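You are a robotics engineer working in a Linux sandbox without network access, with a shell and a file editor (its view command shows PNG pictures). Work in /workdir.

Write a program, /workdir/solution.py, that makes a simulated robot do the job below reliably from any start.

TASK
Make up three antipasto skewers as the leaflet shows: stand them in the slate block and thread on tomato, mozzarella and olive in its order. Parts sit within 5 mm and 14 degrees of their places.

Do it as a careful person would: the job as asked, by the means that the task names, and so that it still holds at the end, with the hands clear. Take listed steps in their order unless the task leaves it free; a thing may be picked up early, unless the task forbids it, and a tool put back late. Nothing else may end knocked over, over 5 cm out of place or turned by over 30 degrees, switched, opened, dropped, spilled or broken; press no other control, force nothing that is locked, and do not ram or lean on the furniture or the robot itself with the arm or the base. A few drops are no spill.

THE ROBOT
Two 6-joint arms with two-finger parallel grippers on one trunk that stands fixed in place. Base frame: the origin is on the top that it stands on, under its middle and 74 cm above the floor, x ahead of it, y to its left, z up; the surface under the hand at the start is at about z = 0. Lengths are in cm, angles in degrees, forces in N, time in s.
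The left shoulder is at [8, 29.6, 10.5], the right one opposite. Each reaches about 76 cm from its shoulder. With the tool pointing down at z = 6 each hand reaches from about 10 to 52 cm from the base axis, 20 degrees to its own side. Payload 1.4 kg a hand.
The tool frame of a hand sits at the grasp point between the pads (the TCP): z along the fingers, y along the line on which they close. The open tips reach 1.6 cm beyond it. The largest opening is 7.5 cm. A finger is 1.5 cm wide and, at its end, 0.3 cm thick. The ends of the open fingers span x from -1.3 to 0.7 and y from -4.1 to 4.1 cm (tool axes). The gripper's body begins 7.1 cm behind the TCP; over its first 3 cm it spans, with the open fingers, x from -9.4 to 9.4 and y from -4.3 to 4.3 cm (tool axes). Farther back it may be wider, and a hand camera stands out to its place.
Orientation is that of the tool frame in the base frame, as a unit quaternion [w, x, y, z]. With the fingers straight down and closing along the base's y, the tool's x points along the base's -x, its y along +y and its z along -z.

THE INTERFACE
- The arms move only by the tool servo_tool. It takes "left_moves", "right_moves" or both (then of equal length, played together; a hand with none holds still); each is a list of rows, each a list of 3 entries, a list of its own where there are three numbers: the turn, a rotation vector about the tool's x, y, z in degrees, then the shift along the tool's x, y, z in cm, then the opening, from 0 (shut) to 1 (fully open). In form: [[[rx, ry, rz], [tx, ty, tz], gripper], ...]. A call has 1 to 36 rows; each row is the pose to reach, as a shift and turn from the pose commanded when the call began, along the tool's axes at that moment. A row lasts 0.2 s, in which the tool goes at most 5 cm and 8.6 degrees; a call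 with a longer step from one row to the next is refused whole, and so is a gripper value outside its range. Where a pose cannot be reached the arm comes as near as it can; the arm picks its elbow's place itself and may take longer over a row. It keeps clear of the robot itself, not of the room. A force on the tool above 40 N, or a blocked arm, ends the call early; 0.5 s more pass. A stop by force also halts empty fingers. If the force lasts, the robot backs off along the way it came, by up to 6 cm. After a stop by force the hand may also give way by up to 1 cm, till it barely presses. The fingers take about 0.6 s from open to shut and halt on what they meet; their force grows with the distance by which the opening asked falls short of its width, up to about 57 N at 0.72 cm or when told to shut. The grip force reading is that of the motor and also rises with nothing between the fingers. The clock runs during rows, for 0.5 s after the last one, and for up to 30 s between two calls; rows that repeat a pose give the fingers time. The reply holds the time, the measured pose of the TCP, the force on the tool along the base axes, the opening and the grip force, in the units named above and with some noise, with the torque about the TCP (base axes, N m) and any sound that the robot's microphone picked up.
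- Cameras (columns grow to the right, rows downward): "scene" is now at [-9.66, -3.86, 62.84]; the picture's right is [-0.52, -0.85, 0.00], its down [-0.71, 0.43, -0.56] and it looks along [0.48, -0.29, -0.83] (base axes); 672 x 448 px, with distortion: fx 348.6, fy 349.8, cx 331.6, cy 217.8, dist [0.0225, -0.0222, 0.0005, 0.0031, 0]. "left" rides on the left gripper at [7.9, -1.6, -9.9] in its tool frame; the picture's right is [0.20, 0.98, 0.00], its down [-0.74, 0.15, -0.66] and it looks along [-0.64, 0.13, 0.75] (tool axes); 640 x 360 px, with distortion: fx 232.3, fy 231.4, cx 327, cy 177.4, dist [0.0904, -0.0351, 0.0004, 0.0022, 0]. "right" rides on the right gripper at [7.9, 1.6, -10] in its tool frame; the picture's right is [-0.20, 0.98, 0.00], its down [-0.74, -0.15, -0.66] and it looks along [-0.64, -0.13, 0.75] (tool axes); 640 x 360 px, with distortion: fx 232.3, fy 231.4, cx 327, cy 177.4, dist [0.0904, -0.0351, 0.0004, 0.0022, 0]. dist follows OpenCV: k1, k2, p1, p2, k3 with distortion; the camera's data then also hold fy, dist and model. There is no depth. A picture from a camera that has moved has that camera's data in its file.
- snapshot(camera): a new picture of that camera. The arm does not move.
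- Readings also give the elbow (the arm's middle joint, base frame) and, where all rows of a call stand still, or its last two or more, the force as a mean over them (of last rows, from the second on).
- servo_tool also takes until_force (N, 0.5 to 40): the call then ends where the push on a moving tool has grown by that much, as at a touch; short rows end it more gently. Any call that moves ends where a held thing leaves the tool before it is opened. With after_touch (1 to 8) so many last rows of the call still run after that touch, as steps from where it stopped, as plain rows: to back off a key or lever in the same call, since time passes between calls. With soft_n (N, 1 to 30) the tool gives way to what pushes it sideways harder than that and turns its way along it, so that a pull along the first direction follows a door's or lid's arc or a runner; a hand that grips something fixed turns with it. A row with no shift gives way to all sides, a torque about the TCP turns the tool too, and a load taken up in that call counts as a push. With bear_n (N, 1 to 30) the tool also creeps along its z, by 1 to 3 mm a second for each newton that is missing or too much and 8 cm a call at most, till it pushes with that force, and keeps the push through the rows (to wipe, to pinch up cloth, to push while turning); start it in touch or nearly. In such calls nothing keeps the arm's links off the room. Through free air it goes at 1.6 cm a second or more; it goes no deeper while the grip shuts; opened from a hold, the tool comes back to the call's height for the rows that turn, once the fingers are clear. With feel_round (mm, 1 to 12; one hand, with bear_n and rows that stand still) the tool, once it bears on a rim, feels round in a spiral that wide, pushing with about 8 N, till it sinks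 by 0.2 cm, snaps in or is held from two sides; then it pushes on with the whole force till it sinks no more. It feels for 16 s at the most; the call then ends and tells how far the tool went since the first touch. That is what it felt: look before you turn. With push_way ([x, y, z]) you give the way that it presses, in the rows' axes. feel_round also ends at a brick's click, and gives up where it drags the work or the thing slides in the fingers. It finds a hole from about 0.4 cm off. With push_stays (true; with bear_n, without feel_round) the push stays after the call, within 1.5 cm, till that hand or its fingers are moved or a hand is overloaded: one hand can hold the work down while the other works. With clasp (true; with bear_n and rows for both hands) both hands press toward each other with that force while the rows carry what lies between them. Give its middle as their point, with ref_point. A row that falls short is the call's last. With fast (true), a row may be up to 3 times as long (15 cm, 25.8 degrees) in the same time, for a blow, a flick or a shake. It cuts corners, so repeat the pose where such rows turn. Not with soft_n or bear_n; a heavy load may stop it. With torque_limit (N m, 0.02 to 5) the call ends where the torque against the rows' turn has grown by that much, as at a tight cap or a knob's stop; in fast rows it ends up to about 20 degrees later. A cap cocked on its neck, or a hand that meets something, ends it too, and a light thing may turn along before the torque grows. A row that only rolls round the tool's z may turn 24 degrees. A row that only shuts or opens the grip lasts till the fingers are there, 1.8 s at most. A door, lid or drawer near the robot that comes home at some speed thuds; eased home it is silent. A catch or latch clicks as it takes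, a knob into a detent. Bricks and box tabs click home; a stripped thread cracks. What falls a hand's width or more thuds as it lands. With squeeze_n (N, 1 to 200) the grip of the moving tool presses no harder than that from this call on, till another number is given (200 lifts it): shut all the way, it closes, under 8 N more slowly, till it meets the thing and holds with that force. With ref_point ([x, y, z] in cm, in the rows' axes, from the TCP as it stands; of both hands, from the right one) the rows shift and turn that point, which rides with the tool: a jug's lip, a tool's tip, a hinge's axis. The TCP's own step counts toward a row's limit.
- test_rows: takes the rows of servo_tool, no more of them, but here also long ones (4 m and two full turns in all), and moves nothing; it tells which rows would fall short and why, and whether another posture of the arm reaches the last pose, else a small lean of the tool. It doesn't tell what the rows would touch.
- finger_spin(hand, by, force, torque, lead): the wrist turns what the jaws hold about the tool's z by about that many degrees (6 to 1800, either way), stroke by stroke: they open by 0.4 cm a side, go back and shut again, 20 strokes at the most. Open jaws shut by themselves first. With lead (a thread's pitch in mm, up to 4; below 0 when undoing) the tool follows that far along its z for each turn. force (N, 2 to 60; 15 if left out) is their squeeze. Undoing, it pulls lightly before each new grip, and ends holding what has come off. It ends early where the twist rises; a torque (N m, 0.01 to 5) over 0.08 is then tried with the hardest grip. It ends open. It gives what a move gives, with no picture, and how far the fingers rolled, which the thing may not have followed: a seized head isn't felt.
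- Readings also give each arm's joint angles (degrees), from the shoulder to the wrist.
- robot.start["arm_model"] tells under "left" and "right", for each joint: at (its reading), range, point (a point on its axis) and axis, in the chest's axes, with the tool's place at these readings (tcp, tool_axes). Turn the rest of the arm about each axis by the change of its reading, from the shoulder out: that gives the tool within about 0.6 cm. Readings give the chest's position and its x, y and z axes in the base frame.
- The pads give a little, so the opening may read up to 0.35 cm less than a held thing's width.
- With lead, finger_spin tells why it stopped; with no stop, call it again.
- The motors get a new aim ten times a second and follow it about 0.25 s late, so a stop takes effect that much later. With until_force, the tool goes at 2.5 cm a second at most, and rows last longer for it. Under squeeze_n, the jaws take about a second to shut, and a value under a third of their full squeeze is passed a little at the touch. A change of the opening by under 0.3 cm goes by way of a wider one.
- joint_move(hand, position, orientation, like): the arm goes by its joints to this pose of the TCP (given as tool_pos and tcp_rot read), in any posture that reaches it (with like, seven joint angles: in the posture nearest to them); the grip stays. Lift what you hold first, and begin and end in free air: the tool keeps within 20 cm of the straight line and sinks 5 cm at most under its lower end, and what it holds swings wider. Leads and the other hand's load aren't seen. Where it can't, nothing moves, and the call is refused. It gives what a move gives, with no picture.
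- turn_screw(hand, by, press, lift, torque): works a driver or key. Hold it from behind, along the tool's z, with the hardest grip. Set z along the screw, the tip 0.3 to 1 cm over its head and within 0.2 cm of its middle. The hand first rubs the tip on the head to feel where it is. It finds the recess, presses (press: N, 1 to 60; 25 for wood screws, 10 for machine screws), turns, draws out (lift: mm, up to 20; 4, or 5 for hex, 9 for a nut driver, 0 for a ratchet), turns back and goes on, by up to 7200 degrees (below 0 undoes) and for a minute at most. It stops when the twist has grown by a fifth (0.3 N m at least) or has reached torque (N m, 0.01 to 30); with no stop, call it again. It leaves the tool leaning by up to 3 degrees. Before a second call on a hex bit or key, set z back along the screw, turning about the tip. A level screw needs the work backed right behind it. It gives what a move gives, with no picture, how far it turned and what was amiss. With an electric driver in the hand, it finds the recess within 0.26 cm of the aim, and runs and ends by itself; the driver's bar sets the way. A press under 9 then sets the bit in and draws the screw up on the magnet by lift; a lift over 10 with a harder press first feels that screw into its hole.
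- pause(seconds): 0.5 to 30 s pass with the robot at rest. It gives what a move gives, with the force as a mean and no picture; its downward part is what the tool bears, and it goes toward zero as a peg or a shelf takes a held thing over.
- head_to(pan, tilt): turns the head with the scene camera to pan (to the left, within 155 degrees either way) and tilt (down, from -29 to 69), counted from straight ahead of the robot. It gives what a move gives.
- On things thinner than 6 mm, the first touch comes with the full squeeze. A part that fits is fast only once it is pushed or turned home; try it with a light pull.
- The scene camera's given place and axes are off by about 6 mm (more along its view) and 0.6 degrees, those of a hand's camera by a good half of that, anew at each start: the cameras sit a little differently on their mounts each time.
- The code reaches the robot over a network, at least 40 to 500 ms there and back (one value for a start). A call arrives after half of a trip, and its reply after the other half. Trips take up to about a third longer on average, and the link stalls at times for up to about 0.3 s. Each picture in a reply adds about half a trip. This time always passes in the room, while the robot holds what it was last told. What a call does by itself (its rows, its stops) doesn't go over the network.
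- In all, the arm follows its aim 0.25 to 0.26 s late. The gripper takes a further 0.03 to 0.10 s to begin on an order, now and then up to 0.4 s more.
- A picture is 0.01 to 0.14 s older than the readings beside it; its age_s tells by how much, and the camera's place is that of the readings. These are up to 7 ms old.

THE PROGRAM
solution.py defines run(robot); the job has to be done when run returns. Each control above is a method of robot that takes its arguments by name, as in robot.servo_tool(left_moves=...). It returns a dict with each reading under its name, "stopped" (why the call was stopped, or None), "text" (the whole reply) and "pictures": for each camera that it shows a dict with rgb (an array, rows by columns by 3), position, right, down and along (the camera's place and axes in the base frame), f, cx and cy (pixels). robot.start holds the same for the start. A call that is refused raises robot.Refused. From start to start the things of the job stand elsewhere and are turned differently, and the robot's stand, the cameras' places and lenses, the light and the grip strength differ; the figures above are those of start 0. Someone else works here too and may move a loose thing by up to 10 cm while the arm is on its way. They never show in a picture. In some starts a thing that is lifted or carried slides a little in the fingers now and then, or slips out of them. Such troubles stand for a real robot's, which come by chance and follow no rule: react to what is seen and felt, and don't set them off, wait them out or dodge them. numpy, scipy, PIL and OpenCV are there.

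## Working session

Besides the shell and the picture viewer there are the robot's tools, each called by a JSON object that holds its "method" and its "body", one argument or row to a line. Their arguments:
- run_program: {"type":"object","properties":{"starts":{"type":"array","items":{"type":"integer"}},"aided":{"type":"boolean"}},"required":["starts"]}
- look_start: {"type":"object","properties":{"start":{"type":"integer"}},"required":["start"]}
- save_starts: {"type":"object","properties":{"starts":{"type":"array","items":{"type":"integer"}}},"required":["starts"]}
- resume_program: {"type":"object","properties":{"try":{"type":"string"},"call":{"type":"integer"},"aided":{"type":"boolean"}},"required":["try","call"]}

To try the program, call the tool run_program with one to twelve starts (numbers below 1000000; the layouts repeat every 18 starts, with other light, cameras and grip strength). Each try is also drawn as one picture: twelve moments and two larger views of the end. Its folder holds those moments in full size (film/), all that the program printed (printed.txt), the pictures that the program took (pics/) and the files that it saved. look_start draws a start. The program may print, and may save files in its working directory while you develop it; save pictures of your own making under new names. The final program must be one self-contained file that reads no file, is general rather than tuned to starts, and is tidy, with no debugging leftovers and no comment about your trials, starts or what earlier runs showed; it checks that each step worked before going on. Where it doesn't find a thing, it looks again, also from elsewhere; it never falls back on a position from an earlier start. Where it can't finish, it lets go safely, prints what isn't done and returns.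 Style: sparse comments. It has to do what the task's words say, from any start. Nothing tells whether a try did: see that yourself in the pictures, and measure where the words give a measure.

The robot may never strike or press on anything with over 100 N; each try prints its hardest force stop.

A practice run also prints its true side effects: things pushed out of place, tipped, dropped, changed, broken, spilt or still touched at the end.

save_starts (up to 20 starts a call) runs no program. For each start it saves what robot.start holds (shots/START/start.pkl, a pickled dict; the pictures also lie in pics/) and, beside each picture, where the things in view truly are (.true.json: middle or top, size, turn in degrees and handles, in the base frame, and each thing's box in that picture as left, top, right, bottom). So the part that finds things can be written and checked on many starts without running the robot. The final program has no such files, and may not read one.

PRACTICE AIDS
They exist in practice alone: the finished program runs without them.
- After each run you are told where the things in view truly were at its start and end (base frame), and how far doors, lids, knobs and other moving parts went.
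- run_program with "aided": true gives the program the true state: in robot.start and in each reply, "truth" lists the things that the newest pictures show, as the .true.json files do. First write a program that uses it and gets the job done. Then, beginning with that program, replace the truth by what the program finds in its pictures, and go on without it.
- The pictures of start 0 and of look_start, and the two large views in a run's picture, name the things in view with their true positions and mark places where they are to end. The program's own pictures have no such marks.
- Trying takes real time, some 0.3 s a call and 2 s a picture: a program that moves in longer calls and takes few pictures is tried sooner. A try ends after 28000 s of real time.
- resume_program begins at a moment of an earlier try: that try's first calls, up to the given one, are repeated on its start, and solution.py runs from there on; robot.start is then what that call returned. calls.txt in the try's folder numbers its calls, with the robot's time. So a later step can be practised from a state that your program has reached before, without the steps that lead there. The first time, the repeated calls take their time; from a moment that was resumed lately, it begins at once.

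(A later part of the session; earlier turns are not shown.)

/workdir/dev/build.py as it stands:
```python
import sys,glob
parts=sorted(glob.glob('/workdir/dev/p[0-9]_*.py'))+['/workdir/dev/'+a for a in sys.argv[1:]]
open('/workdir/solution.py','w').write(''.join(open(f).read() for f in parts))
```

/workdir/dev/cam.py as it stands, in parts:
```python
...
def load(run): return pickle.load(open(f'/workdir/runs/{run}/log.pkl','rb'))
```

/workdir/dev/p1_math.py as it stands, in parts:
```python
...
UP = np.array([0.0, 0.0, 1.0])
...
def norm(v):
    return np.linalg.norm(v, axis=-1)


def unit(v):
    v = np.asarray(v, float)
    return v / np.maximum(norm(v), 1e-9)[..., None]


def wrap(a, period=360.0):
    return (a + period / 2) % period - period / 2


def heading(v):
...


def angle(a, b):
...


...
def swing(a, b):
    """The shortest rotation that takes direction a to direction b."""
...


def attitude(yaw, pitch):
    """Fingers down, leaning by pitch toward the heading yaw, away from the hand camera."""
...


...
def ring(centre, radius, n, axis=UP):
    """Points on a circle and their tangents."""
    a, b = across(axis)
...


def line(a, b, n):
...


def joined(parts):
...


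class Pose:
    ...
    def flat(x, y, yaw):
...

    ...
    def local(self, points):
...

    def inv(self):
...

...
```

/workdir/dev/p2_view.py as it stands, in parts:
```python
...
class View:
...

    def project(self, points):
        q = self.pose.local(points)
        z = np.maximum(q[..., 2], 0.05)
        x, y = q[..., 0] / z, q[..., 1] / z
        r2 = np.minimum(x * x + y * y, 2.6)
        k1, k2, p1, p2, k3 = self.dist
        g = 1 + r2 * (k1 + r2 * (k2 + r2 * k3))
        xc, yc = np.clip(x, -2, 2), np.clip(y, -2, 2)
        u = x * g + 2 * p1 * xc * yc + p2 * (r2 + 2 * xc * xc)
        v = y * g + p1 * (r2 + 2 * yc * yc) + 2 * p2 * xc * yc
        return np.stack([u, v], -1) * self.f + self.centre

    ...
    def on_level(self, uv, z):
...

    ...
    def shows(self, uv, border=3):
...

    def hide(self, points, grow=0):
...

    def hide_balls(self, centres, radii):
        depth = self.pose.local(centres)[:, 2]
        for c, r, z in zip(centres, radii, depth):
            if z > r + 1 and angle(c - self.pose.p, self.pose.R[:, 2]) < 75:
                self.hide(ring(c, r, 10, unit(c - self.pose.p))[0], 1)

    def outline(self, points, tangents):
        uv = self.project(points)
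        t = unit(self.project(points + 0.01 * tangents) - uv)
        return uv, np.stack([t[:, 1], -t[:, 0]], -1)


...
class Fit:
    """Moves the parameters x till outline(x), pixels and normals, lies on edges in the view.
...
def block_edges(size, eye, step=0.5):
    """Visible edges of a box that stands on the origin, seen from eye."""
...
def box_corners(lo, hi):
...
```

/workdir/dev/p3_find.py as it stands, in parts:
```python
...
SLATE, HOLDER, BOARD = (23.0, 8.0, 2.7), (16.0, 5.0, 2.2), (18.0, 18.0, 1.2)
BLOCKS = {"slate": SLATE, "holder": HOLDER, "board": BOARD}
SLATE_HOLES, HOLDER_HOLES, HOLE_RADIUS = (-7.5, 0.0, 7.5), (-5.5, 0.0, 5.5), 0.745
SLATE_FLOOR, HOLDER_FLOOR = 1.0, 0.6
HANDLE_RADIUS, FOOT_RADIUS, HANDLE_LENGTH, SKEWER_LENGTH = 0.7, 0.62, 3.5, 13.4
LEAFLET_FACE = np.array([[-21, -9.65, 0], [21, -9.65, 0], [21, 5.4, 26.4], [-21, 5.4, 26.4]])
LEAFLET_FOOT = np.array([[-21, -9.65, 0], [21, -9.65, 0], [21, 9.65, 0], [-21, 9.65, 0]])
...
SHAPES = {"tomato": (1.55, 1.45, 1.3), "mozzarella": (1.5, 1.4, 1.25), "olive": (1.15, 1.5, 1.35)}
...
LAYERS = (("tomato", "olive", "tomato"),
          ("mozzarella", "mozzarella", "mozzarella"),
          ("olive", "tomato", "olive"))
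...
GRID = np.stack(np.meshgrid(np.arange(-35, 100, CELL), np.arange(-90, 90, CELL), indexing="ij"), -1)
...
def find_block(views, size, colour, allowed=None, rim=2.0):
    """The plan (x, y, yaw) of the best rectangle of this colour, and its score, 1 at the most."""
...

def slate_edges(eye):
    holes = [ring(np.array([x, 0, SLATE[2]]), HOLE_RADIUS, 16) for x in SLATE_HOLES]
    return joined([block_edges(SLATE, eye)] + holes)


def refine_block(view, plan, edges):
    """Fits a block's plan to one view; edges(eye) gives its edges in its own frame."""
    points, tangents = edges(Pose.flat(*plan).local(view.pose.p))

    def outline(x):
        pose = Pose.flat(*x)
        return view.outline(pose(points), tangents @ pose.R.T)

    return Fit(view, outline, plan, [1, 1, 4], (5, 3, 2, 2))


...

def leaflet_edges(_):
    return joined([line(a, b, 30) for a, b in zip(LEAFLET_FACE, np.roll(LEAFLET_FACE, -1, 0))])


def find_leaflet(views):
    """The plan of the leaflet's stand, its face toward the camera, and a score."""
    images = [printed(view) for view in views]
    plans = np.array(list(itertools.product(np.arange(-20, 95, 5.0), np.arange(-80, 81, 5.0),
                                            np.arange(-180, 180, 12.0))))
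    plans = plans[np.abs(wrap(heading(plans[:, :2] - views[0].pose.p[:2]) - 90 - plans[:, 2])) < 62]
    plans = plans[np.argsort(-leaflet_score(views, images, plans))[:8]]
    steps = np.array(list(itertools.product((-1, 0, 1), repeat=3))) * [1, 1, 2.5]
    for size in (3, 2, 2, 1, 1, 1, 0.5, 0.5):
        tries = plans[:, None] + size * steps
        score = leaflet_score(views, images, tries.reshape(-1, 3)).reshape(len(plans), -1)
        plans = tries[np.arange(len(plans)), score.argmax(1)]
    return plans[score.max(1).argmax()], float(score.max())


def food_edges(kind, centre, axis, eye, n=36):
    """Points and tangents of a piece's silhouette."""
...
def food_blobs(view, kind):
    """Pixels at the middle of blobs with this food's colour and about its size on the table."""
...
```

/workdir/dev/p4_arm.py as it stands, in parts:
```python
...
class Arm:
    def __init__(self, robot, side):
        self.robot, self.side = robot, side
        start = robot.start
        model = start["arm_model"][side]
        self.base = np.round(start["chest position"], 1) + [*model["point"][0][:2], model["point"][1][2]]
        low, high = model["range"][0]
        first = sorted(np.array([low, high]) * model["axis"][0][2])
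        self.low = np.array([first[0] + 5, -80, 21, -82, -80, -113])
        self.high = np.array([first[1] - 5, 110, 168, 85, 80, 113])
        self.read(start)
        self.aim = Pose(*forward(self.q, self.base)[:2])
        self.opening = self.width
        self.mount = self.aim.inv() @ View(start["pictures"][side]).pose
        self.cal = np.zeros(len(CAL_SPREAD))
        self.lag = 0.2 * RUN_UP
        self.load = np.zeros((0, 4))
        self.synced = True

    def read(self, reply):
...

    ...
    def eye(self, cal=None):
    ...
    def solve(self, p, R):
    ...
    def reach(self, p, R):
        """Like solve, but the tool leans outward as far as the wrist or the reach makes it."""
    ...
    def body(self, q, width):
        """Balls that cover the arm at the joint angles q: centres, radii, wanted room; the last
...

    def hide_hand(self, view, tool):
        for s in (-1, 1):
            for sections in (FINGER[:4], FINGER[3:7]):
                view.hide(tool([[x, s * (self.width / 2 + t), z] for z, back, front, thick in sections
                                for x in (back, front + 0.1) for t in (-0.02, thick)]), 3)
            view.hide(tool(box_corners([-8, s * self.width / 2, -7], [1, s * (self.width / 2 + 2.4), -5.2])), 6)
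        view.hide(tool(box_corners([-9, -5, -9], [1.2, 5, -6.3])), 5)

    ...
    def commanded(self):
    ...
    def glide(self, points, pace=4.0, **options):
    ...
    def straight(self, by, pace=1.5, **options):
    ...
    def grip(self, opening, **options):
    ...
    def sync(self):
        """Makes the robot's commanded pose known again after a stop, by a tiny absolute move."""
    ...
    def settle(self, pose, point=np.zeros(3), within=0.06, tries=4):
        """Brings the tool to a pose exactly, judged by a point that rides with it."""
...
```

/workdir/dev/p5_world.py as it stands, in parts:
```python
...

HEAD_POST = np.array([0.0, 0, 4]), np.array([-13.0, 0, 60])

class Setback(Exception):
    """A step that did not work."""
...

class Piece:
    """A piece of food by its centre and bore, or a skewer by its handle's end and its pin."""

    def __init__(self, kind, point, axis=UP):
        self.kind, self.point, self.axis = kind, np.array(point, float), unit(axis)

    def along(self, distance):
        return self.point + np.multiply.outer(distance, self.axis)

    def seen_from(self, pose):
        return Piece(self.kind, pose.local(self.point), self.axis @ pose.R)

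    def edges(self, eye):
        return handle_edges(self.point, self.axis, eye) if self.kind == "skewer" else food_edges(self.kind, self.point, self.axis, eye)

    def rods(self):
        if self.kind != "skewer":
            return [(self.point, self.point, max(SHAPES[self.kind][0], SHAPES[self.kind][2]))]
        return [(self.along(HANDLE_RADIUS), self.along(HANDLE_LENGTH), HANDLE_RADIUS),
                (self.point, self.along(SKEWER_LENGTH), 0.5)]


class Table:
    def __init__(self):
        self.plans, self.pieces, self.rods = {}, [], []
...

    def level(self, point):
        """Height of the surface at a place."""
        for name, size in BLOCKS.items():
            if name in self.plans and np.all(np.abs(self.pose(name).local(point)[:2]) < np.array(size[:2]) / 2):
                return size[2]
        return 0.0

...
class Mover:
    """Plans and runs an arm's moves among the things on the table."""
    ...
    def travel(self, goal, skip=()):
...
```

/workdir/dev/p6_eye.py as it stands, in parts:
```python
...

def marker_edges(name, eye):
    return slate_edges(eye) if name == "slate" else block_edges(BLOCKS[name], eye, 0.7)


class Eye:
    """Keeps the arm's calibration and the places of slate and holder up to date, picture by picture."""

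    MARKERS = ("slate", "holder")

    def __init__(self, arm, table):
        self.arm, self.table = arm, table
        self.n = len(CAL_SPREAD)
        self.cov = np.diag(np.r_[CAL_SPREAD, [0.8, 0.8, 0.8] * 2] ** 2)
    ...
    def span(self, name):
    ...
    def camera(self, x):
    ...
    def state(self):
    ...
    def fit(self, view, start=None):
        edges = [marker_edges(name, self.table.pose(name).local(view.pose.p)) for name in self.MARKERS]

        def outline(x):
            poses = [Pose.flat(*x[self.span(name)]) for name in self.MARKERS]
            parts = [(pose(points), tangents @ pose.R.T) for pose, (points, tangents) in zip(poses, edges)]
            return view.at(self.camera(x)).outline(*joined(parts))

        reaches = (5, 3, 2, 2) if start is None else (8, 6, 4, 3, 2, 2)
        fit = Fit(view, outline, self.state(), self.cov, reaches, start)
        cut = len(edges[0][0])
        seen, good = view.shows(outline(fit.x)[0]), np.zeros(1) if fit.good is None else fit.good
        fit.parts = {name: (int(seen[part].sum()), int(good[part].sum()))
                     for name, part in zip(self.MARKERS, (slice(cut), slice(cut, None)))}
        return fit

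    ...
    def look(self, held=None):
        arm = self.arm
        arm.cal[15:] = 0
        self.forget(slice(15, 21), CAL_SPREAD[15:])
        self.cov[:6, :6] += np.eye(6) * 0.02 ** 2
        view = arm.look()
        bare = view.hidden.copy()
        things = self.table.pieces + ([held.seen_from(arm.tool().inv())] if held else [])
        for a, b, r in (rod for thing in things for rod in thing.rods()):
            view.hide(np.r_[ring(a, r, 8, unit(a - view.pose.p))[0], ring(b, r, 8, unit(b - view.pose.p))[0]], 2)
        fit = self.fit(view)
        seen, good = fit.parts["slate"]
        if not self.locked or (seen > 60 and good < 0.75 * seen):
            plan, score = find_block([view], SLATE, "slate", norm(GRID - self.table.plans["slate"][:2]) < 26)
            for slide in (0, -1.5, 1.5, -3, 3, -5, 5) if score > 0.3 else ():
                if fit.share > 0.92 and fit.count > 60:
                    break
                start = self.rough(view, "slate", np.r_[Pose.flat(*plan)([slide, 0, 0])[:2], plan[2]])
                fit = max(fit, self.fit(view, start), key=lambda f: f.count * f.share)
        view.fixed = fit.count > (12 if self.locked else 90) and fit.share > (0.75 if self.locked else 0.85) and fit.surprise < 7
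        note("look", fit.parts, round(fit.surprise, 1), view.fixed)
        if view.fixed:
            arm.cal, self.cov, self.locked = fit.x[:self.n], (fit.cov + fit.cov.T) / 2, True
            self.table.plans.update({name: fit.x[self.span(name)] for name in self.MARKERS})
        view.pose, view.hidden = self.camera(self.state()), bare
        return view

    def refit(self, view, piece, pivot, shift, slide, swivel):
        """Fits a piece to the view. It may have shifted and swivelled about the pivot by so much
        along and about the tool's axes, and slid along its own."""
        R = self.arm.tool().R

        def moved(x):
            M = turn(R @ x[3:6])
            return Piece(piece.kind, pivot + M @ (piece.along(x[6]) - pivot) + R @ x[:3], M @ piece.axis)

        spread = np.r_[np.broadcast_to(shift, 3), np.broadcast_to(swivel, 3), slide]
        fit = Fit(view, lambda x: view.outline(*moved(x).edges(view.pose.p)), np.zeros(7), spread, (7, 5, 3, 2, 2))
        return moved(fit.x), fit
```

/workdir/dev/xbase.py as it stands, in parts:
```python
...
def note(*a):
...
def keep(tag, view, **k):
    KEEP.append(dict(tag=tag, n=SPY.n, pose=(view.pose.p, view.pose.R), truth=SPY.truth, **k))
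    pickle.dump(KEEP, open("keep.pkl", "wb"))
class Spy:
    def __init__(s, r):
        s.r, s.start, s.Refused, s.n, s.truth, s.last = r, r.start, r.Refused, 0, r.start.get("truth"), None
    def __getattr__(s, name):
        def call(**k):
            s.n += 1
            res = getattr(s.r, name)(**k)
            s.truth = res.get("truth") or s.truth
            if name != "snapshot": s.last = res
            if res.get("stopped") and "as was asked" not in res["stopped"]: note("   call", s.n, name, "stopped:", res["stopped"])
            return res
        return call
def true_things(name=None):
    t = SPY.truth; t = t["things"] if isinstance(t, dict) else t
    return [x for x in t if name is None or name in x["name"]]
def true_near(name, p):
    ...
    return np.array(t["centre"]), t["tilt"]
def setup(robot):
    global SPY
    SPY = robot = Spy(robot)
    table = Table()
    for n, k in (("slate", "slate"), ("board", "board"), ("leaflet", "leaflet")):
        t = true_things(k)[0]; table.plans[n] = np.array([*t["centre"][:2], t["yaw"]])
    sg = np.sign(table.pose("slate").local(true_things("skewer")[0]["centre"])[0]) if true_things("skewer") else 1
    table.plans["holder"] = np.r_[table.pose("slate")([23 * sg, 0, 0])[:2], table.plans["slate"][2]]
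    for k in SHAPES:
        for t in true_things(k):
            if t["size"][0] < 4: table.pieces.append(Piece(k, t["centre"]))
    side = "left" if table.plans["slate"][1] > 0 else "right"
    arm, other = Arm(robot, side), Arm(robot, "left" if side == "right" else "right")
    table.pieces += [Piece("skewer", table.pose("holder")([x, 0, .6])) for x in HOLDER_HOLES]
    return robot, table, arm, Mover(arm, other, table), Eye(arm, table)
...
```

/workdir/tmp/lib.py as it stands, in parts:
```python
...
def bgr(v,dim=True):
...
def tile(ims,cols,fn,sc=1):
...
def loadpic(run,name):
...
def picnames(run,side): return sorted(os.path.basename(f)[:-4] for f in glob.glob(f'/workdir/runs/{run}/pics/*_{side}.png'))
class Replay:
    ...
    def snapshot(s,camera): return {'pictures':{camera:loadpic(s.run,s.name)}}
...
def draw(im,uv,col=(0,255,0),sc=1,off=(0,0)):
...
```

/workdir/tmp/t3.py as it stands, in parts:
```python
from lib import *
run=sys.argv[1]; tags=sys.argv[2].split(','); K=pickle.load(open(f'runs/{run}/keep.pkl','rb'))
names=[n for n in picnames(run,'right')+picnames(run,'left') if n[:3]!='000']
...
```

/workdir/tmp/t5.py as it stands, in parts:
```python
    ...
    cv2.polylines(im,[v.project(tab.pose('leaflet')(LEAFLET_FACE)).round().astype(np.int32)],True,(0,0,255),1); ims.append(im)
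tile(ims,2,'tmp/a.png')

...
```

```bash
cd /workdir; python3 - <<'E'
t=open('/workdir/dev/p3_find.py').read()
t=t.replace('''def refine_block(view, plan, edges):
    """Fits a block's plan to one view; edges(eye) gives its edges in its own frame."""
    points, tangents = edges(Pose.flat(*plan).local(view.pose.p))
''','''def edges_of(name, plan, view):
    """The edges of a block or the leaflet that the view may show, in the thing's own frame."""
    if name == "leaflet":
        return joined([line(a, b, 30) for a, b in zip(LEAFLET_FACE, np.roll(LEAFLET_FACE, -1, 0))])
    parts = [block_edges(BLOCKS[name], Pose.flat(*plan).local(view.pose.p))]
    if name == "slate":
        parts += [ring(np.array([x, 0, SLATE[2]]), HOLE_RADIUS, 16) for x in SLATE_HOLES]
    return joined(parts)


def refine_plan(view, name, plan, spread):
    points, tangents = edges_of(name, plan, view)
''').replace("return Fit(view, outline, plan, [1, 1, 4], (5, 3, 2, 2))","return Fit(view, outline, plan, [spread, spread, 2 * spread], (9, 6, 4, 3, 2, 2))")
a=t.index('def slate_edges'); t=t[:a]+t[t.index('def edges_of'):]
a=t.index('def leaflet_edges'); t=t[:a]+t[t.index('def find_leaflet'):]
open('/workdir/dev/p3_find.py','w').write(t)

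t=open('/workdir/dev/p2_view.py').read()
t=t.replace('''    def project(self, points):''','''    def without(self, rods=(), hulls=()):
        """A copy in which these rods (end, end, radius) and convex bodies count as hidden."""
        view = copy.copy(self)
        view.hidden = self.hidden.copy()
        for a, b, r in rods:
            ends = np.array([a, b])
            if np.all(self.pose.local(ends)[:, 2] > r + 0.5) and angle(ends - self.pose.p, self.pose.R[:, 2]).min() < 70:
                view.hide(np.concatenate([ring(c, r, 10, unit(c - self.pose.p))[0] for c in ends]), 1)
        for points in hulls:
            view.hide(points, 3)
        return view

    def share(self, uv, *colours):
        """How many of these pixels, as far as they are shown, have one of the colours."""
        uv = uv[self.shows(uv, 0)].round().astype(int)
        return np.any([self.is_[c][uv[:, 1], uv[:, 0]] for c in colours], 0).sum() / max(len(uv), 1)

    def project(self, points):''')
a=t.index('    def hide_balls'); t=t[:a]+t[t.index('    def outline(self'):]
open('/workdir/dev/p2_view.py','w').write(t)

t=open('/workdir/dev/p4_arm.py').read()
t=t.replace('''    def hide_hand(self''','''    def rods(self):
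        centres, radii, _, _ = self.body(self.q, self.width)
        foot = self.base * [1, 1, 0]
        return [(c, c, r + 0.6) for c, r in zip(centres[0], radii)] + [(foot + 2 * UP, self.base + 2 * UP, 5.0)]

    def plate(self):
        return box_corners([-4.5, -11, 0], [4.5, 11, 0]) + self.base * [1, 1, 0]

    def hide_hand(self''')
open('/workdir/dev/p4_arm.py','w').write(t)

t=open('/workdir/dev/p5_world.py').read()
old=t[t.index('class Piece'):t.index('    def along(self')]
new='''class Piece:
    """A piece of food by its centre and bore, or a skewer by its handle's end and its pin."""

    def __init__(self, kind, point, axis=UP, doubt=0.0, on=None):
        self.kind, self.point, self.axis = kind, np.array(point, float), unit(axis)
        self.doubt, self.on, self.looks = doubt, on, 0

'''
t=t.replace(old,new)
t=t.replace('''    def level(self, point):''','''    def place(self, name, plan):
        """Gives a block a new plan; what stands in it goes along."""
        move = Pose.flat(*plan) @ self.pose(name).inv()
        for piece in self.pieces:
            if piece.on == name:
                piece.point, piece.axis = move(piece.point), move.R @ piece.axis
        self.plans[name] = plan

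    def loose(self, kind):
        return [p for p in self.pieces if p.kind == kind and p.on != "slate"]

    def hull(self, name):
        if name == "leaflet":
            return self.pose(name)(np.r_[LEAFLET_FACE, LEAFLET_FOOT])
        x, y, z = BLOCKS[name]
        return self.pose(name)(box_corners([-x / 2, -y / 2, 0], [x / 2, y / 2, z]))

    def resting(self, view, uv, height):
        """Where a thing's centre is that shows at this pixel and is so high over what it lies on."""
        for level in (SLATE[2], HOLDER[2], BOARD[2], 0.0):
            point = view.on_level(uv, level + height)
            if self.level(point) >= level:
                return point

    def food_in(self, view, kind):
        for uv in food_blobs(view, kind):
            start = self.resting(view, uv, SHAPES[kind][2])
            fit = Fit(view, lambda x: view.outline(*food_edges(kind, x, UP, view.pose.p)), start,
                      [1.0, 1.0, 0.25], (4, 3, 2, 2))
            middle, rim = view.project(fit.x), view.project(food_edges(kind, fit.x, UP, view.pose.p)[0])
            inside, outside = (middle + k * (rim - middle) for k in (0.6, 1.5))
            if (fit.count >= 14 and fit.share > 0.5 and view.share(inside, kind) > 0.5
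                    and view.share(outside, kind) < 0.35 and view.share(outside, "table", "wood", "slate") > 0.5):
                yield fit.x

    def take_stock(self, view, doubt, reach):
        """Brings the list of loose food up to date with a view, good to doubt per cm of distance."""
        view = view.without([rod for p in self.pieces if p.on for rod in p.rods()],
                            [self.hull(name) for name in ("leaflet", "holder") if name in self.plans])
        for kind in SHAPES:
            known = self.loose(kind)
            found = [p for p in self.food_in(view, kind)
                     if norm(p - view.pose.p) < reach and norm(p - self.pose("slate").p) < WORK_RADIUS]
            pairs = sorted(itertools.product(range(len(known)), range(len(found))),
                           key=lambda k: norm((known[k[0]].point - found[k[1]])[:2]))
            old, new = set(range(len(known))), set(range(len(found)))
            for i, j in pairs:
                piece, point, error = known[i], found[j], doubt * norm(found[j] - view.pose.p)
                if i in old and j in new and norm((piece.point - point)[:2]) < 1.5 + 1.5 * max(error, piece.doubt):
                    old.remove(i), new.remove(j)
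                    if error < 1.5 * piece.doubt or norm(piece.point - point) > 0.5 + 2 * error:
                        piece.point, piece.doubt = point, error
            self.pieces += [Piece(kind, found[j], UP, doubt * norm(found[j] - view.pose.p)) for j in new]
            for piece in (known[i] for i in old):
                spot = view.project(ring(piece.point, 1.0, 12, unit(piece.point - view.pose.p))[0])
                if (norm(piece.point - view.pose.p) < reach and view.shows(spot).all()
                        and view.share(spot, "table", "wood", "slate") > 0.75):
                    self.pieces.remove(piece)

    def level(self, point):''')
t=t.replace('''HEAD_POST =''','''WORK_RADIUS = 52.0
HEAD_POST =''')
open('/workdir/dev/p5_world.py','w').write(t)

t=open('/workdir/dev/p6_eye.py').read()
a=t.index('def marker_edges'); t=t[:a]+t[t.index('class Eye'):]
t=t.replace("marker_edges(name, self.table.pose(name).local(view.pose.p))","edges_of(name, self.table.plans[name], view)")
old=t[t.index('        view = arm.look()'):t.index('        fit = self.fit(view)\n')]
t=t.replace(old,'''        bare = arm.look()
        things = self.table.pieces + ([held.seen_from(arm.tool().inv())] if held else [])
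        view = bare.without([rod for thing in things for rod in thing.rods()])
''')
old=t[t.index('        view.fixed ='):t.index('    def refit')]
t=t.replace(old,'''        bare.fixed = fit.count > (12 if self.locked else 90) and fit.share > (0.75 if self.locked else 0.85) and fit.surprise < 7
        note("look", fit.parts, round(fit.surprise, 1), bare.fixed)
        if bare.fixed:
            arm.cal, self.cov, self.locked = fit.x[:self.n], (fit.cov + fit.cov.T) / 2, True
            for name in self.MARKERS:
                self.table.place(name, fit.x[self.span(name)])
        bare.pose = self.camera(self.state())
        return bare

''')
open('/workdir/dev/p6_eye.py','w').write(t)
E
cat > dev/p7_job.py <<'E'


# ---------------------------------------------------------------- the job

FOLDED = np.array([-32.0, 92.0, 80.0])
YAWS = np.arange(-100, 101, 10.0)
# Where a thing is to sit in the tool frame, and how far up a skewer is held.
PAD = np.array([-0.1, 0.0, 0.85])
SKEWER_HOLD = 8.6


def opening_for(kind):
    return 3.0 if kind == "skewer" else 2 * SHAPES[kind][0] + 1.7


class Job:
    def __init__(self, robot):
        self.robot = robot
        self.arms = [Arm(robot, side) for side in ("left", "right")]
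        self.table = Table()
        self.arm = self.mover = self.eye = self.held = None
        self.stacks = [[] for _ in SLATE_HOLES]

    # ---- looking

    def head_view(self, pan):
        self.robot.head_to(pan=float(pan), tilt=54)
        view = View(self.robot.snapshot(camera="scene")["pictures"]["scene"])
        post = [(np.zeros(3), 3 * UP, 6.5), (np.zeros(3), np.array([-9.0, 0, 40]), 3.0)]
        return view.without([rod for arm in self.arms for rod in arm.rods()] + post,
                            [arm.plate() for arm in self.arms])

    def find(self, name, views):
        table = self.table
        views = [v.without(hulls=[table.hull("leaflet")] if "leaflet" in table.plans else []) for v in views]
        if name == "leaflet":
            plan, score = find_leaflet(views)
        else:
            near = norm(GRID - table.plans["slate"][:2]) < 42 if name != "slate" else norm(GRID) < 70
            plan, score = find_block(views, BLOCKS[name], COLOURS[name], near)
        fit = max((refine_plan(view, name, plan, 1.5) for view in views), key=lambda f: f.count * f.share)
        note("find", name, plan, round(score, 2), fit.x, round(fit.share, 2), fit.count)
        if score > 0.45 and fit.share > 0.45:
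            table.plans[name] = fit.x

    def swing_aside(self, by):
        """Turns the folded working arm, so that the head sees what it hid."""
        arm = self.arm
        toward = heading(self.table.pose("slate").p - arm.base)
        self.mover.travel(np.r_[toward + by * -np.sign(arm.base[1]), FOLDED, 0, 0])
        return self.head_view(heading(self.table.pose("slate").p + [10, 0, 0]))

    def survey(self):
        table = self.table
        for arm in self.arms:
            q = arm.commanded()
            arm.glide([np.r_[q[0], q[1] - 20, q[2:]], np.r_[q[0], FOLDED, q[4:]]], 3.5)
        views = [self.head_view(pan) for pan in (0, 50, -50)]
        for name in ("leaflet", "slate"):
            self.find(name, views)
        if "slate" not in table.plans:
            raise Setback("the slate block was not found")
        self.arm, other = sorted(self.arms, key=lambda arm: norm(table.pose("slate").p - arm.base))
        self.mover = Mover(self.arm, other, table)
        for by in (50, -50):
            views.append(self.swing_aside(by))
        for name in ("leaflet", "holder", "board"):
            table.plans.pop(name, None)
            self.find(name, views)
        if "holder" not in table.plans:
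            raise Setback("the skewers were not found")
        table.pieces = [Piece("skewer", table.pose("holder")([x, 0, HOLDER_FLOOR]), on="holder") for x in HOLDER_HOLES]
        for view in views:
            table.take_stock(view, 0.015, 125)
        self.eye = Eye(self.arm, table)

    def look(self, stock=False):
        view = self.eye.look(self.held)
        if stock and self.eye.locked:
            table = self.table
            clear = view.without([rod for p in table.pieces for rod in p.rods()])
            for name in set(table.plans) - set(Eye.MARKERS):
                fit = refine_plan(clear, name, table.plans[name], 0.7)
                if fit.count > 35 and fit.share > 0.7:
                    table.plans[name] = fit.x
            table.take_stock(view, 0.015, 45)
        return view

    def view_from(self, point, distance, yaw, pitch):
        """Brings the hand camera before a point, as nearly with this attitude as there is room."""
        arm = self.arm
        yaws, pitches = (g.ravel() for g in np.meshgrid(YAWS, np.arange(10, 56, 5.0)))
        R = attitude(heading(point - arm.base) + yaws, pitches)
        q = arm.solve(point - R @ arm.mount(distance * unit([0, -0.33, 1])), R)
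        room = self.mover.room(q)
        k = np.argmax(np.minimum(room, 2) - np.hypot(yaws - yaw, pitches - pitch) / 100)
        if room[k] < 1:
            raise Setback("no room to look")
        self.mover.travel(q[k])
        return self.look(stock=True)

    def calibrate(self):
        slate, holder = self.table.pose("slate").p + 2 * UP, self.table.pose("holder").p
        views = [(slate, 32, 0, 15), (slate, 27, -55, 15), (slate, 27, 55, 15), ((slate + holder) / 2, 30, 0, 30)]
        good = 0
        for point, distance, yaw, pitch in views + [(slate, 36, yaw, 25) for yaw in (30, -30, 70, -70)]:
            good += self.view_from(point, distance, yaw, pitch).fixed
            if good == 4:
                return
        if good < 2:
            raise Setback("the hand camera could not make out the slate")

    # ---- planning grasps

    def rooms(self, points, R, width, skip, back=(0,), up=()):
        """The least room of tool poses, also when drawn back along the fingers or lifted."""
        spots = [points - b * R[..., 2] + 0.3 * UP for b in back] + [points + u * UP for u in up]
        return np.min([self.mover.room(self.arm.solve(p, R), width, skip) for p in spots], 0)

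    def grasp_point(self, piece):
        return piece.along(SKEWER_HOLD if piece.kind == "skewer" else 0.0)

    def grasps(self, piece):
        """Tool attitudes for a piece, with their room, lean and awkwardness."""
        point, out = self.grasp_point(piece), heading(piece.point - self.arm.base)
        upright = abs(piece.axis[2]) > 0.7
        yaws = YAWS if upright else wrap(heading(piece.axis) - out + np.array([0.0, 180]))
        yaws, pitches = (g.ravel() for g in np.meshgrid(yaws, np.arange(-45, 56, 5.0)))
        R = attitude(out + yaws, pitches)
        R = np.array([swing(r[:, 1], r[:, 1] - (r[:, 1] @ piece.axis) * piece.axis) @ r for r in R])
        lift = (2.5, 5.5) if piece.kind == "skewer" else (2.5,)
        room = self.rooms(point - R @ PAD, R, opening_for(piece.kind), [piece], (0, 1.5, 3.5, 7), lift)
        axis = np.swapaxes(R, 1, 2) @ piece.axis
        lean = np.degrees(np.arctan2(-axis[:, 0], -axis[:, 2]))
        return R, room, lean if piece.kind == "skewer" else wrap(lean, 180), np.abs(yaws) / 250

    def holds(self, point, lean, kind, skip, up):
        """The best attitude with this lean for the pads at a point, and its worth."""
        R = attitude(heading(point - self.arm.base) + YAWS, np.full(len(YAWS), lean))
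        room = self.rooms(point - R @ PAD, R, opening_for(kind), skip, (0, 3, 6), up)
        worth = np.minimum(room, 1.5) - np.abs(YAWS) / 150 - 9 * (room < 0.6)
        return R[worth.argmax()], worth.max()

    def seat(self, hole, kind):
        """Where the next piece comes to rest on a skewer, or the skewer in its hole."""
        stack = self.stacks[hole]
        if kind == "skewer":
            return Piece(kind, self.table.pose("slate")([SLATE_HOLES[hole], 0, SLATE_FLOOR]), on="slate")
        below = sum(2 * SHAPES[p.kind][2] for p in stack[1:])
        return Piece(kind, stack[0].along(HANDLE_LENGTH + below + SHAPES[kind][2]), stack[0].axis, on="slate")

    def delivery(self, hole, kind, lean):
        """The attitude in which a thing held with this lean is best brought to its place."""
        seat = self.seat(hole, kind)
        if kind == "skewer":
            return self.holds(seat.along(SKEWER_HOLD), lean, kind, [], (2.5, 5))
        tip = self.stacks[hole][0].along(SKEWER_LENGTH)
        low = max(seat.point[2], tip[2] - 6.0)
        return self.holds(np.r_[tip[:2], low], lean, kind, self.stacks[hole], tip[2] - low + np.array([-2, 2, 4.5]))

    def best_grasp(self, piece, hole):
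        R, room, lean, awkward = self.grasps(piece)
        worth = np.minimum(room, 1.2) - awkward - np.abs(lean - 20) / 60
        worth[(room < 0.5) | (lean < 5) | (lean > 41)] = -9
        for step in set(np.round(lean[worth > -9] / 5)):
            worth[np.round(lean / 5) == step] += min(self.delivery(hole, piece.kind, 5 * step)[1], 1.0)
        k = worth.argmax()
        note("grasp", piece.kind, piece.point, "room", room[k].round(2), "lean", lean[k].round(), "yaw", awkward[k] * 250, worth[k].round(2))
        return R[k], worth[k]

    # ---- handling

    def hold(self, piece):
        self.held = piece
        rods = piece.rods() if piece else []
        self.arm.load = np.array([[*p, r] for a, b, r in rods
                                  for p in np.linspace(a, b, 1 + int(norm(b - a)))]).reshape(-1, 4)

    def regard(self, loose=False):
        """Looks at the held thing and corrects where it sits in the hand."""
        view = self.look()
        tool, held = self.arm.tool(), self.held
        seen = held.seen_from(tool.inv())
        shift, swivel = (0.2, 1.5) if loose else (0.1, 0.5)
        new, fit = self.eye.refit(view, seen, tool(PAD), shift, shift / 2, swivel)
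        sight = unit(seen.point - view.pose.p)
        depth = (new.point - seen.point) @ sight
        new.point -= sight * depth * held.looks / (held.looks + 1)
        note("regard", held.kind, round(fit.share, 2), fit.count, "moved", tool.R.T @ (new.point - seen.point), "depth", round(depth, 2), "at", tool.local(new.point), self.arm.width)
        keep("held", view, kind=held.kind, point=new.point, axis=new.axis)
        if fit.share < 0.5:
            raise Setback("the " + held.kind + " is not in the hand")
        self.hold(new.seen_from(tool))
        self.held.looks = held.looks + 1
        return view, new

    def pick(self, piece, R):
        arm, kind = self.arm, piece.kind
        arm.opening = opening_for(kind)
        self.mover.travel(arm.solve(self.grasp_point(piece) - R @ PAD - 7 * R[:, 2], R))
        for back in (2.5, 0):
            view = self.look(stock=back > 0)
            if kind != "skewer":
                new, fit = self.eye.refit(view, piece, piece.point, 0.4, 0.01, 0.01)
                note("hover", round(fit.share, 2), new.point - piece.point, new.point, true_near(kind, new.point))
                keep("hover", view, kind=kind, point=new.point, axis=new.axis)
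                piece.point = new.point
            goal = self.grasp_point(piece) - R @ PAD - back * R[:, 2]
            if back:
                arm.straight(goal - arm.tool().p)
        arm.settle(Pose(goal, R), within=0.12, tries=3)
        arm.grip(0, squeeze_n=200 if kind == "skewer" else 10)
        self.table.pieces.remove(piece)
        self.hold(piece.seen_from(arm.tool()))
        arm.straight((5.5 if kind == "skewer" else 4) * UP, 0.8)
        self.regard(loose=True)

    def align(self, target, R, within):
        """Settles the held thing, upright, at a point that target() gives anew after each look."""
        arm = self.arm
        for k in range(5):
            upright = swing(R @ self.held.axis, UP * np.sign((R @ self.held.axis)[2])) @ R
            pose = Pose(target() - upright @ self.held.point, upright)
            if k == 0:
                self.mover.travel(arm.reach(pose.p + 2 * UP, pose.R))
            arm.settle(pose, self.held.point, within * 0.7)
            view, seen = self.regard()
            miss = seen.point - target()
            note("align", miss, true_near(seen.kind, seen.point), seen.point)
            if norm(miss[:2]) < within + 0.015 * k:
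                break

    def let_go(self, piece):
        arm = self.arm
        arm.sync()
        arm.grip(opening_for(piece.kind))
        self.hold(None)
        self.table.pieces.append(piece)
        arm.straight(-7 * arm.tool().R[:, 2])

    def lean(self):
        return wrap(np.degrees(np.arctan2(-self.held.axis[0], -self.held.axis[2])), 180)

    def stand(self, hole):
        arm = self.arm
        R, _ = self.delivery(hole, "skewer", self.lean())
        for _ in range(8):
            self.align(lambda: self.seat(hole, "skewer").along(SLATE[2] - SLATE_FLOOR + 0.55), R, 0.05)
            arm.straight(-2.5 * UP, 0.3, until_force=7)
            view = self.look()
            seen = self.held.seen_from(arm.tool().inv())
            note("down", seen.point - self.seat(hole, "skewer").point)
            if seen.point[2] < SLATE[2] - 0.8:
                break
            arm.sync()
            arm.straight(1.5 * UP, 0.8)
        self.stacks[hole].append(self.seat(hole, "skewer"))
        self.let_go(self.stacks[hole][0])

    def thread(self, hole):
        arm, kind, skewer = self.arm, self.held.kind, self.stacks[hole][0]
        R, _ = self.delivery(hole, kind, self.lean())
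        seat, half = self.seat(hole, kind), SHAPES[kind][2]
        self.align(lambda: skewer.along(SKEWER_LENGTH) + (half + 0.7) * UP, R, 0.08)
        stopped = arm.straight(-2.6 * UP, 0.3, until_force=6)
        self.regard()
        low = max(seat.point[2] + 0.2, skewer.along(SKEWER_LENGTH)[2] - 6.0)
        if not stopped:
            stopped = arm.straight((low - arm.tool()(self.held.point)[2]) * UP, 0.5, until_force=6)
            self.regard()
        note("threaded", stopped, arm.force, true_near(kind, seat.point), true_near("skewer", seat.point))
        self.stacks[hole].append(seat)
        self.let_go(seat)
        view = self.look()
        keep("done", view, kind=kind, point=seat.point, axis=seat.axis)
        note("released", seat.point, true_near(kind, seat.point), true_near("skewer", seat.point))

    def fetch(self, kind, hole):
        plans = [(piece, *self.best_grasp(piece, hole)) for piece in self.table.loose(kind)]
        piece, R, worth = max(plans, key=lambda plan: plan[2])
        self.pick(piece, R)

    def run(self):
        self.survey()
        for p in self.table.pieces:
            note("   ", p.kind, p.point)
        self.calibrate()
        for p in self.table.pieces:
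            note("   ", p.kind, p.point, round(p.doubt, 2))
        note(self.table.plans)
        for hole in range(3):
            self.fetch("skewer", hole)
            self.stand(hole)
        for layer in LAYERS:
            for hole, kind in enumerate(layer):
                self.fetch(kind, hole)
                self.thread(hole)
E
python3 - <<'E'
t=open('/workdir/dev/p3_find.py').read()
t=t.replace('''SLATE_HOLES, HOLDER''','''COLOURS = {"slate": "slate", "holder": "white", "board": "wood"}
SLATE_HOLES, HOLDER''',1)
open('/workdir/dev/p3_find.py','w').write(t)
s=open('/workdir/dev/xbase.py').read()
s=s[:s.index('def setup')]
s=s.replace('''    t = SPY.truth; t = t["things"] if isinstance(t, dict) else t''','''    t = SPY.truth or []; t = t["things"] if isinstance(t, dict) else t''')
s=s.replace("dict(tag=tag, n=SPY.n,","dict(tag=tag, n=SPY.n, shot=SPY.shots,").replace("            s.n += 1\n","            s.n += 1; s.shots += name == 'snapshot'\n").replace("class Spy:\n","class Spy:\n    shots = 0\n")
open('/workdir/dev/xbase.py','w').write(s)
E
cat > dev/x4.py <<'E'
def run(robot):
    global SPY
    SPY = Spy(robot)
    try:
        Job(SPY).run()
    except Exception:
        note(traceback.format_exc())
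E
python3 dev/build.py xbase.py x4.py
```

```text
(no output)
```

{"method": "run_program", "body": {
  "starts": [0],
  "aided": true
}}

```text
start 0: the program ran to its end; ended at 212 s after 120 calls; force stops 0; side effects: none; picture: runs/013_start0/film.png
truly, at the start (base frame, cm): cherry tomato middle [10.0, -1.1, 1.3], turned -43.0 degrees; mozzarella ball middle [40.8, -20.7, 1.3], turned 137.0 degrees; pitted olive middle [32.0, -12.2, 1.4], turned 120.0 degrees; buffet skewer middle [52.7, -43.5, 7.3], turned -45.0 degrees; pitted olive middle [19.8, -23.2, 1.4], turned 9.0 degrees; mozzarella ball middle [4.8, -14.0, 1.3], turned -89.0 degrees; cherry tomato middle [25.7, -35.1, 1.3], turned 53.0 degrees; buffet skewer middle [56.6, -47.4, 7.3], turned -45.0 degrees; cherry tomato middle [25.4, 5.4, 1.3], turned 105.0 degrees; mozzarella ball middle [33.2, -2.8, 1.3], turned -59.0 degrees; pitted olive middle [9.6, -16.0, 1.4], turned -54.0 degrees; slate block middle [36.4, -27.2, 1.4], turned -45.0 degrees; mozzarella tub middle [38.0, 30.9, 3.8], turned -54.0 degrees; green olives jar middle [27.9, 42.1, 8.0], turned -38.0 degrees; leaflet middle [59.9, -15.3, 13.3], turned -49.0 degrees; beech board middle [21.2, -8.5, 0.6], turned -45.0 degrees
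truly, at the end (base frame, cm): buffet skewer middle [36.4, -27.2, 7.7], turned -27.0 degrees; cherry tomato middle [10.0, -1.1, 1.3], turned -43.0 degrees; mozzarella ball middle [40.8, -20.7, 1.3], turned 137.0 degrees; pitted olive middle [32.0, -12.2, 1.4], turned 120.0 degrees; buffet skewer middle [41.7, -32.5, 7.7], turned -33.0 degrees; pitted olive middle [19.8, -23.2, 1.4], turned 9.0 degrees; mozzarella ball middle [4.8, -14.0, 1.3], turned -89.0 degrees; cherry tomato middle [25.7, -35.1, 1.3], turned 53.0 degrees; buffet skewer middle [31.2, -21.9, 7.7], turned -8.0 degrees; cherry tomato middle [41.8, -32.5, 5.9], turned 38.0 degrees; mozzarella ball middle [33.2, -2.8, 1.3], turned -59.0 degrees; pitted olive middle [9.3, -16.6, 1.4], turned -48.0 degrees; slate block middle [36.4, -27.2, 1.4], turned -45.0 degrees; leaflet middle [59.9, -15.3, 13.3], turned -49.0 degrees; green olives jar middle [27.9, 42.1, 8.0], turned -38.0 degrees; mozzarella tub middle [38.0, 30.9, 3.8], turned -54.0 degrees
```

```bash
cd /workdir; for d in $(ls -d runs/013*); do grep -v "^look" $d/out.txt | sed 's/array//g' | cut -c1-200; done
```

```text
find leaflet [ 59.5  -15.5  -49.25] 0.83 [ 58.27 -15.93 -48.43] 0.78 93
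find slate [ 34. -27. 136.] 0.82 [ 34.85 -27.1  134.44] 0.87 177
find leaflet [ 59.5  -15.5  -49.25] 0.84 [ 58.27 -15.93 -48.43] 0.78 93
find holder [ 50.5 -43.5 136. ] 0.76 [ 50.57 -43.36 134.36] 0.74 78
find board [20. -9. 44.] 0.9 [20.83 -9.61 44.89] 0.94 101
    skewer [ 54.41 -47.3    0.6 ]
    skewer [ 50.57 -43.36   0.6 ]
    skewer [ 46.72 -39.43   0.6 ]
    tomato [ 24.47 -35.59   1.27]
    mozzarella [  3.85 -14.1    0.99]
    mozzarella [32.12 -3.13  1.03]
    mozzarella [ 39.13 -21.01   1.18]
    olive [  8.07 -15.61   1.3 ]
    olive [ 18.28 -23.05   1.29]
    olive [ 29.76 -12.12   2.56]
    tomato [24.23  5.19  1.22]
    tomato [ 9.01 -1.24  1.28]
    skewer [ 56.39 -47.44   0.6 ] 0.0
    skewer [ 52.52 -43.53   0.6 ] 0.0
    skewer [ 48.66 -39.62   0.6 ] 0.0
    tomato [ 25.21 -34.86   1.35] 0.46
    mozzarella [  3.85 -14.1    0.99] 0.96
    mozzarella [32.88 -2.22  0.96] 0.61
    mozzarella [ 40.91 -20.65   1.19] 0.44
    olive [  8.07 -15.61   1.3 ] 0.98
    olive [ 18.28 -23.05   1.29] 1.06
    olive [ 31.32 -12.21   1.4 ] 0.53
    tomato [24.23  5.19  1.22] 1.07
    tomato [ 9.01 -1.24  1.28] 0.97
{'slate': ([ 36.36, -27.16, 134.67]), 'leaflet': ([ 61.32, -15.56, -49.46]), 'holder': ([ 52.52, -43.53, 134.62]), 'board': ([20.83, -9.61, 44.89])}
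grasp skewer [ 56.39 -47.44   0.6 ] room 1.09 lean 35.0 yaw 30.0 1.72
grasp skewer [ 52.52 -43.53   0.6 ] room 1.32 lean 20.0 yaw 0.0 2.2
grasp skewer [ 48.66 -39.62   0.6 ] room 1.39 lean 20.0 yaw 0.0 2.2
regard skewer 1.0 42 moved [ 0.09  0.06 -0.09] depth -0.12 at [2.84 0.04 8.84] 0.2
regard skewer 0.95 40 moved [ 0.02 -0.03  0.02] depth 0.03 at [2.86 0.01 8.86] 0.2
align [ 0.09 -0.11  0.09] (([ 41.7, -32.6,  10. ]), 1) [ 41.8  -32.7    3.34]
regard skewer 1.0 42 moved [ 0.01 -0.    0.  ] depth 0.0 at [2.87 0.01 8.86] 0.2
align [0.04 0.01 0.13] (([ 41.7, -32.5,  10. ]), 1) [ 41.74 -32.58   3.38]
down [0.01 0.05 0.08]
grasp skewer [ 56.51 -47.48   0.6 ] room 1.92 lean 30.0 yaw 0.0 2.03
grasp skewer [ 48.75 -39.69   0.6 ] room 2.91 lean 20.0 yaw 0.0 2.2
regard skewer 0.95 40 moved [ 0.02  0.09 -0.04] depth -0.05 at [2.9  0.03 8.97] 0.18
regard skewer 0.98 41 moved [-0.01 -0.02 -0.01] depth -0.02 at [2.89 0.01 8.95] 0.18
align [ 0.04 -0.03  0.01] (([ 36.3, -27.2,  10. ]), 1) [ 36.46 -27.3    3.26]
down [ 0.08  0.01 -0.04]
grasp skewer [ 56.52 -47.47   0.6 ] room 5.34 lean 30.0 yaw 0.0 2.03
regard skewer 0.95 40 moved [ 0.05  0.11 -0.18] depth -0.2 at [4.32 0.02 8.23] 0.2
regard skewer 1.0 42 moved [-0.06 -0.01  0.02] depth 0.05 at [4.26 0.02 8.24] 0.2
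align [-0.02  0.02 -0.03] (([ 31.2, -21.9,   9.8]), 0) [ 31.21 -21.88   3.22]
down [-0.02 -0.02  0.14]
grasp tomato [ 25.21 -34.86   1.35] room 1.33 lean 20.0 yaw 10.0 2.16
grasp tomato [24.23  5.19  1.22] room 1.96 lean 20.0 yaw 0.0 2.2
grasp tomato [ 9.01 -1.24  1.28] room 1.2 lean 30.0 yaw 90.0 1.67
hover 0.81 [-0.02 -0.02  0.02] [25.65  5.8   1.55] (([25.4,  5.4,  1.3]), 0)
hover 0.78 [ 0.14 -0.14  0.09] [25.79  5.66  1.64] (([25.4,  5.4,  1.3]), 0)
regard tomato 0.89 16 moved [ 0.42 -0.01 -0.39] depth -0.55 at [0.48 0.07 0.57] 2.97
regard tomato 1.0 18 moved [-0.01 -0.    0.05] depth 0.09 at [0.47 0.07 0.62] 2.97
align [ 0.11 -0.07 -0.12] (([ 42. , -32.7,  16.1]), 0) [ 41.92 -32.59  16.28]
regard tomato 1.0 18 moved [-0.02  0.    0.01] depth 0.05 at [0.46 0.07 0.63] 2.97
align [ 0.07 -0.01 -0.  ] (([ 41.9, -32.6,  16.3]), 0) [ 41.89 -32.54  16.4 ]
regard tomato 1.0 18 moved [-0.02 -0.01 -0.  ] depth 0.04 at [0.44 0.06 0.63] 2.97
regard tomato 0.95 18 moved [-0.   -0.01  0.03] depth 0.12 at [0.44 0.05 0.66] 2.97
threaded None [ 2.1 -0.9  1.8] (([ 42.1, -32.6,   8.6]), 0) (([ 42. , -32.6,   7.7]), 2)
released [ 41.81 -32.53   5.8 ] (([ 41.8, -32.5,   5.9]), 0) (([ 41.7, -32.5,   7.7]), 0)
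grasp olive [  8.07 -15.61   1.3 ] room 1.3 lean 20.0 yaw 30.0 2.08
grasp olive [ 18.28 -23.05   1.29] room 1.38 lean 20.0 yaw 50.0 2.0
grasp olive [ 31.32 -12.21   1.4 ] room -1.9 lean -45.0 yaw 100.0 -9.0
hover 0.78 [ 0.    0.   -0.01] [ 10.24 -15.43   1.33] (([  9.6, -16. ,   1.4]), 0)
hover 0.53 [ 0.88  0.77 -0.91] [ 11.11 -14.67   0.42] (([  9.6, -16. ,   1.4]), 0)
regard olive 0.55 12 moved [ 0.23 -0.01  0.42] depth 0.22 at [ 0.44 -0.24  1.49] 0.0
regard olive 0.21 5 moved [0.27 0.21 0.19] depth -0.02 at [ 0.71 -0.03  1.67] 0.0
Traceback (most recent call last):
  File "solution.py", line 1329, in run
    Job(SPY).run()
    ~~~~~~~~~~~~^^
  File "solution.py", line 1293, in run
    self.thread(hole)
    ~~~~~~~~~~~^^^^^^
  File "solution.py", line 1260, in thread
    self.align(lambda: skewer.along(SKEWER_LENGTH) + (half + 0.7) * UP, R, 0.08)
    ~~~~~~~~~~^^^^^^^^^^^^^^^^^^^^^^^^^^^^^^^^^^^^^^^^^^^^^^^^^^^^^^^^^^^^^^^^^^
  File "solution.py", line 1223, in align
    view, seen = self.regard()
                 ~~~~~~~~~~~^^
  File "solution.py", line 1188, in regard
    raise Setback("the " + held.kind + " is not in the hand")
<run_path>.Setback: the olive is not in the hand
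```

```bash
cd /workdir; wc -l dev/p*.py | tail -8; cat > tmp/t7.py <<'E'
from lib import *
run=sys.argv[1]; tags=sys.argv[2].split(','); kinds=sys.argv[3].split(','); K=pickle.load(open(f'runs/{run}/keep.pkl','rb'))
W,H,sc,cols=[int(a) for a in sys.argv[4].split(',')] if len(sys.argv)>4 else (110,110,3,4)
sl=slice(*[int(a) if a else None for a in sys.argv[5].split(':')]) if len(sys.argv)>5 else slice(None)
names=[n for n in sorted(picnames(run,'right')+picnames(run,'left')+picnames(run,'scene')) if n[:3]!='000']
ims=[]
for k in [k for k in K if k['tag'] in tags and (k['kind'] in kinds or kinds==['all'])][sl]:
    name=names[k['shot']-1]
    v=View(loadpic(run,name)); v.pose=Pose(*k['pose']); p=Piece(k['kind'],k['point'],k['axis'])
    c=v.project(p.point).round().astype(int); o=np.clip(c-[W//2,H//2],0,[640-W,360-H])
    im=cv2.resize(bgr(v)[o[1]:o[1]+H,o[0]:o[0]+W],None,fx=sc,fy=sc,interpolation=cv2.INTER_CUBIC)
    draw(im,v.project(p.edges(v.pose.p)[0]),sc=sc,off=o)
    cv2.putText(im,name[:3]+k['tag'],(4,14),0,.5,(0,255,255),1); ims.append(im)
tile(ims,cols,'tmp/a.png')
E
python3 tmp/t7.py 013_start0 hover,held,done tomato,olive 120,120,3,4
```

```text
  119 dev/p1_math.py
  177 dev/p2_view.py
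  172 dev/p3_find.py
  225 dev/p4_arm.py
  208 dev/p5_world.py
   95 dev/p6_eye.py
  297 dev/p7_job.py
 1293 total
```

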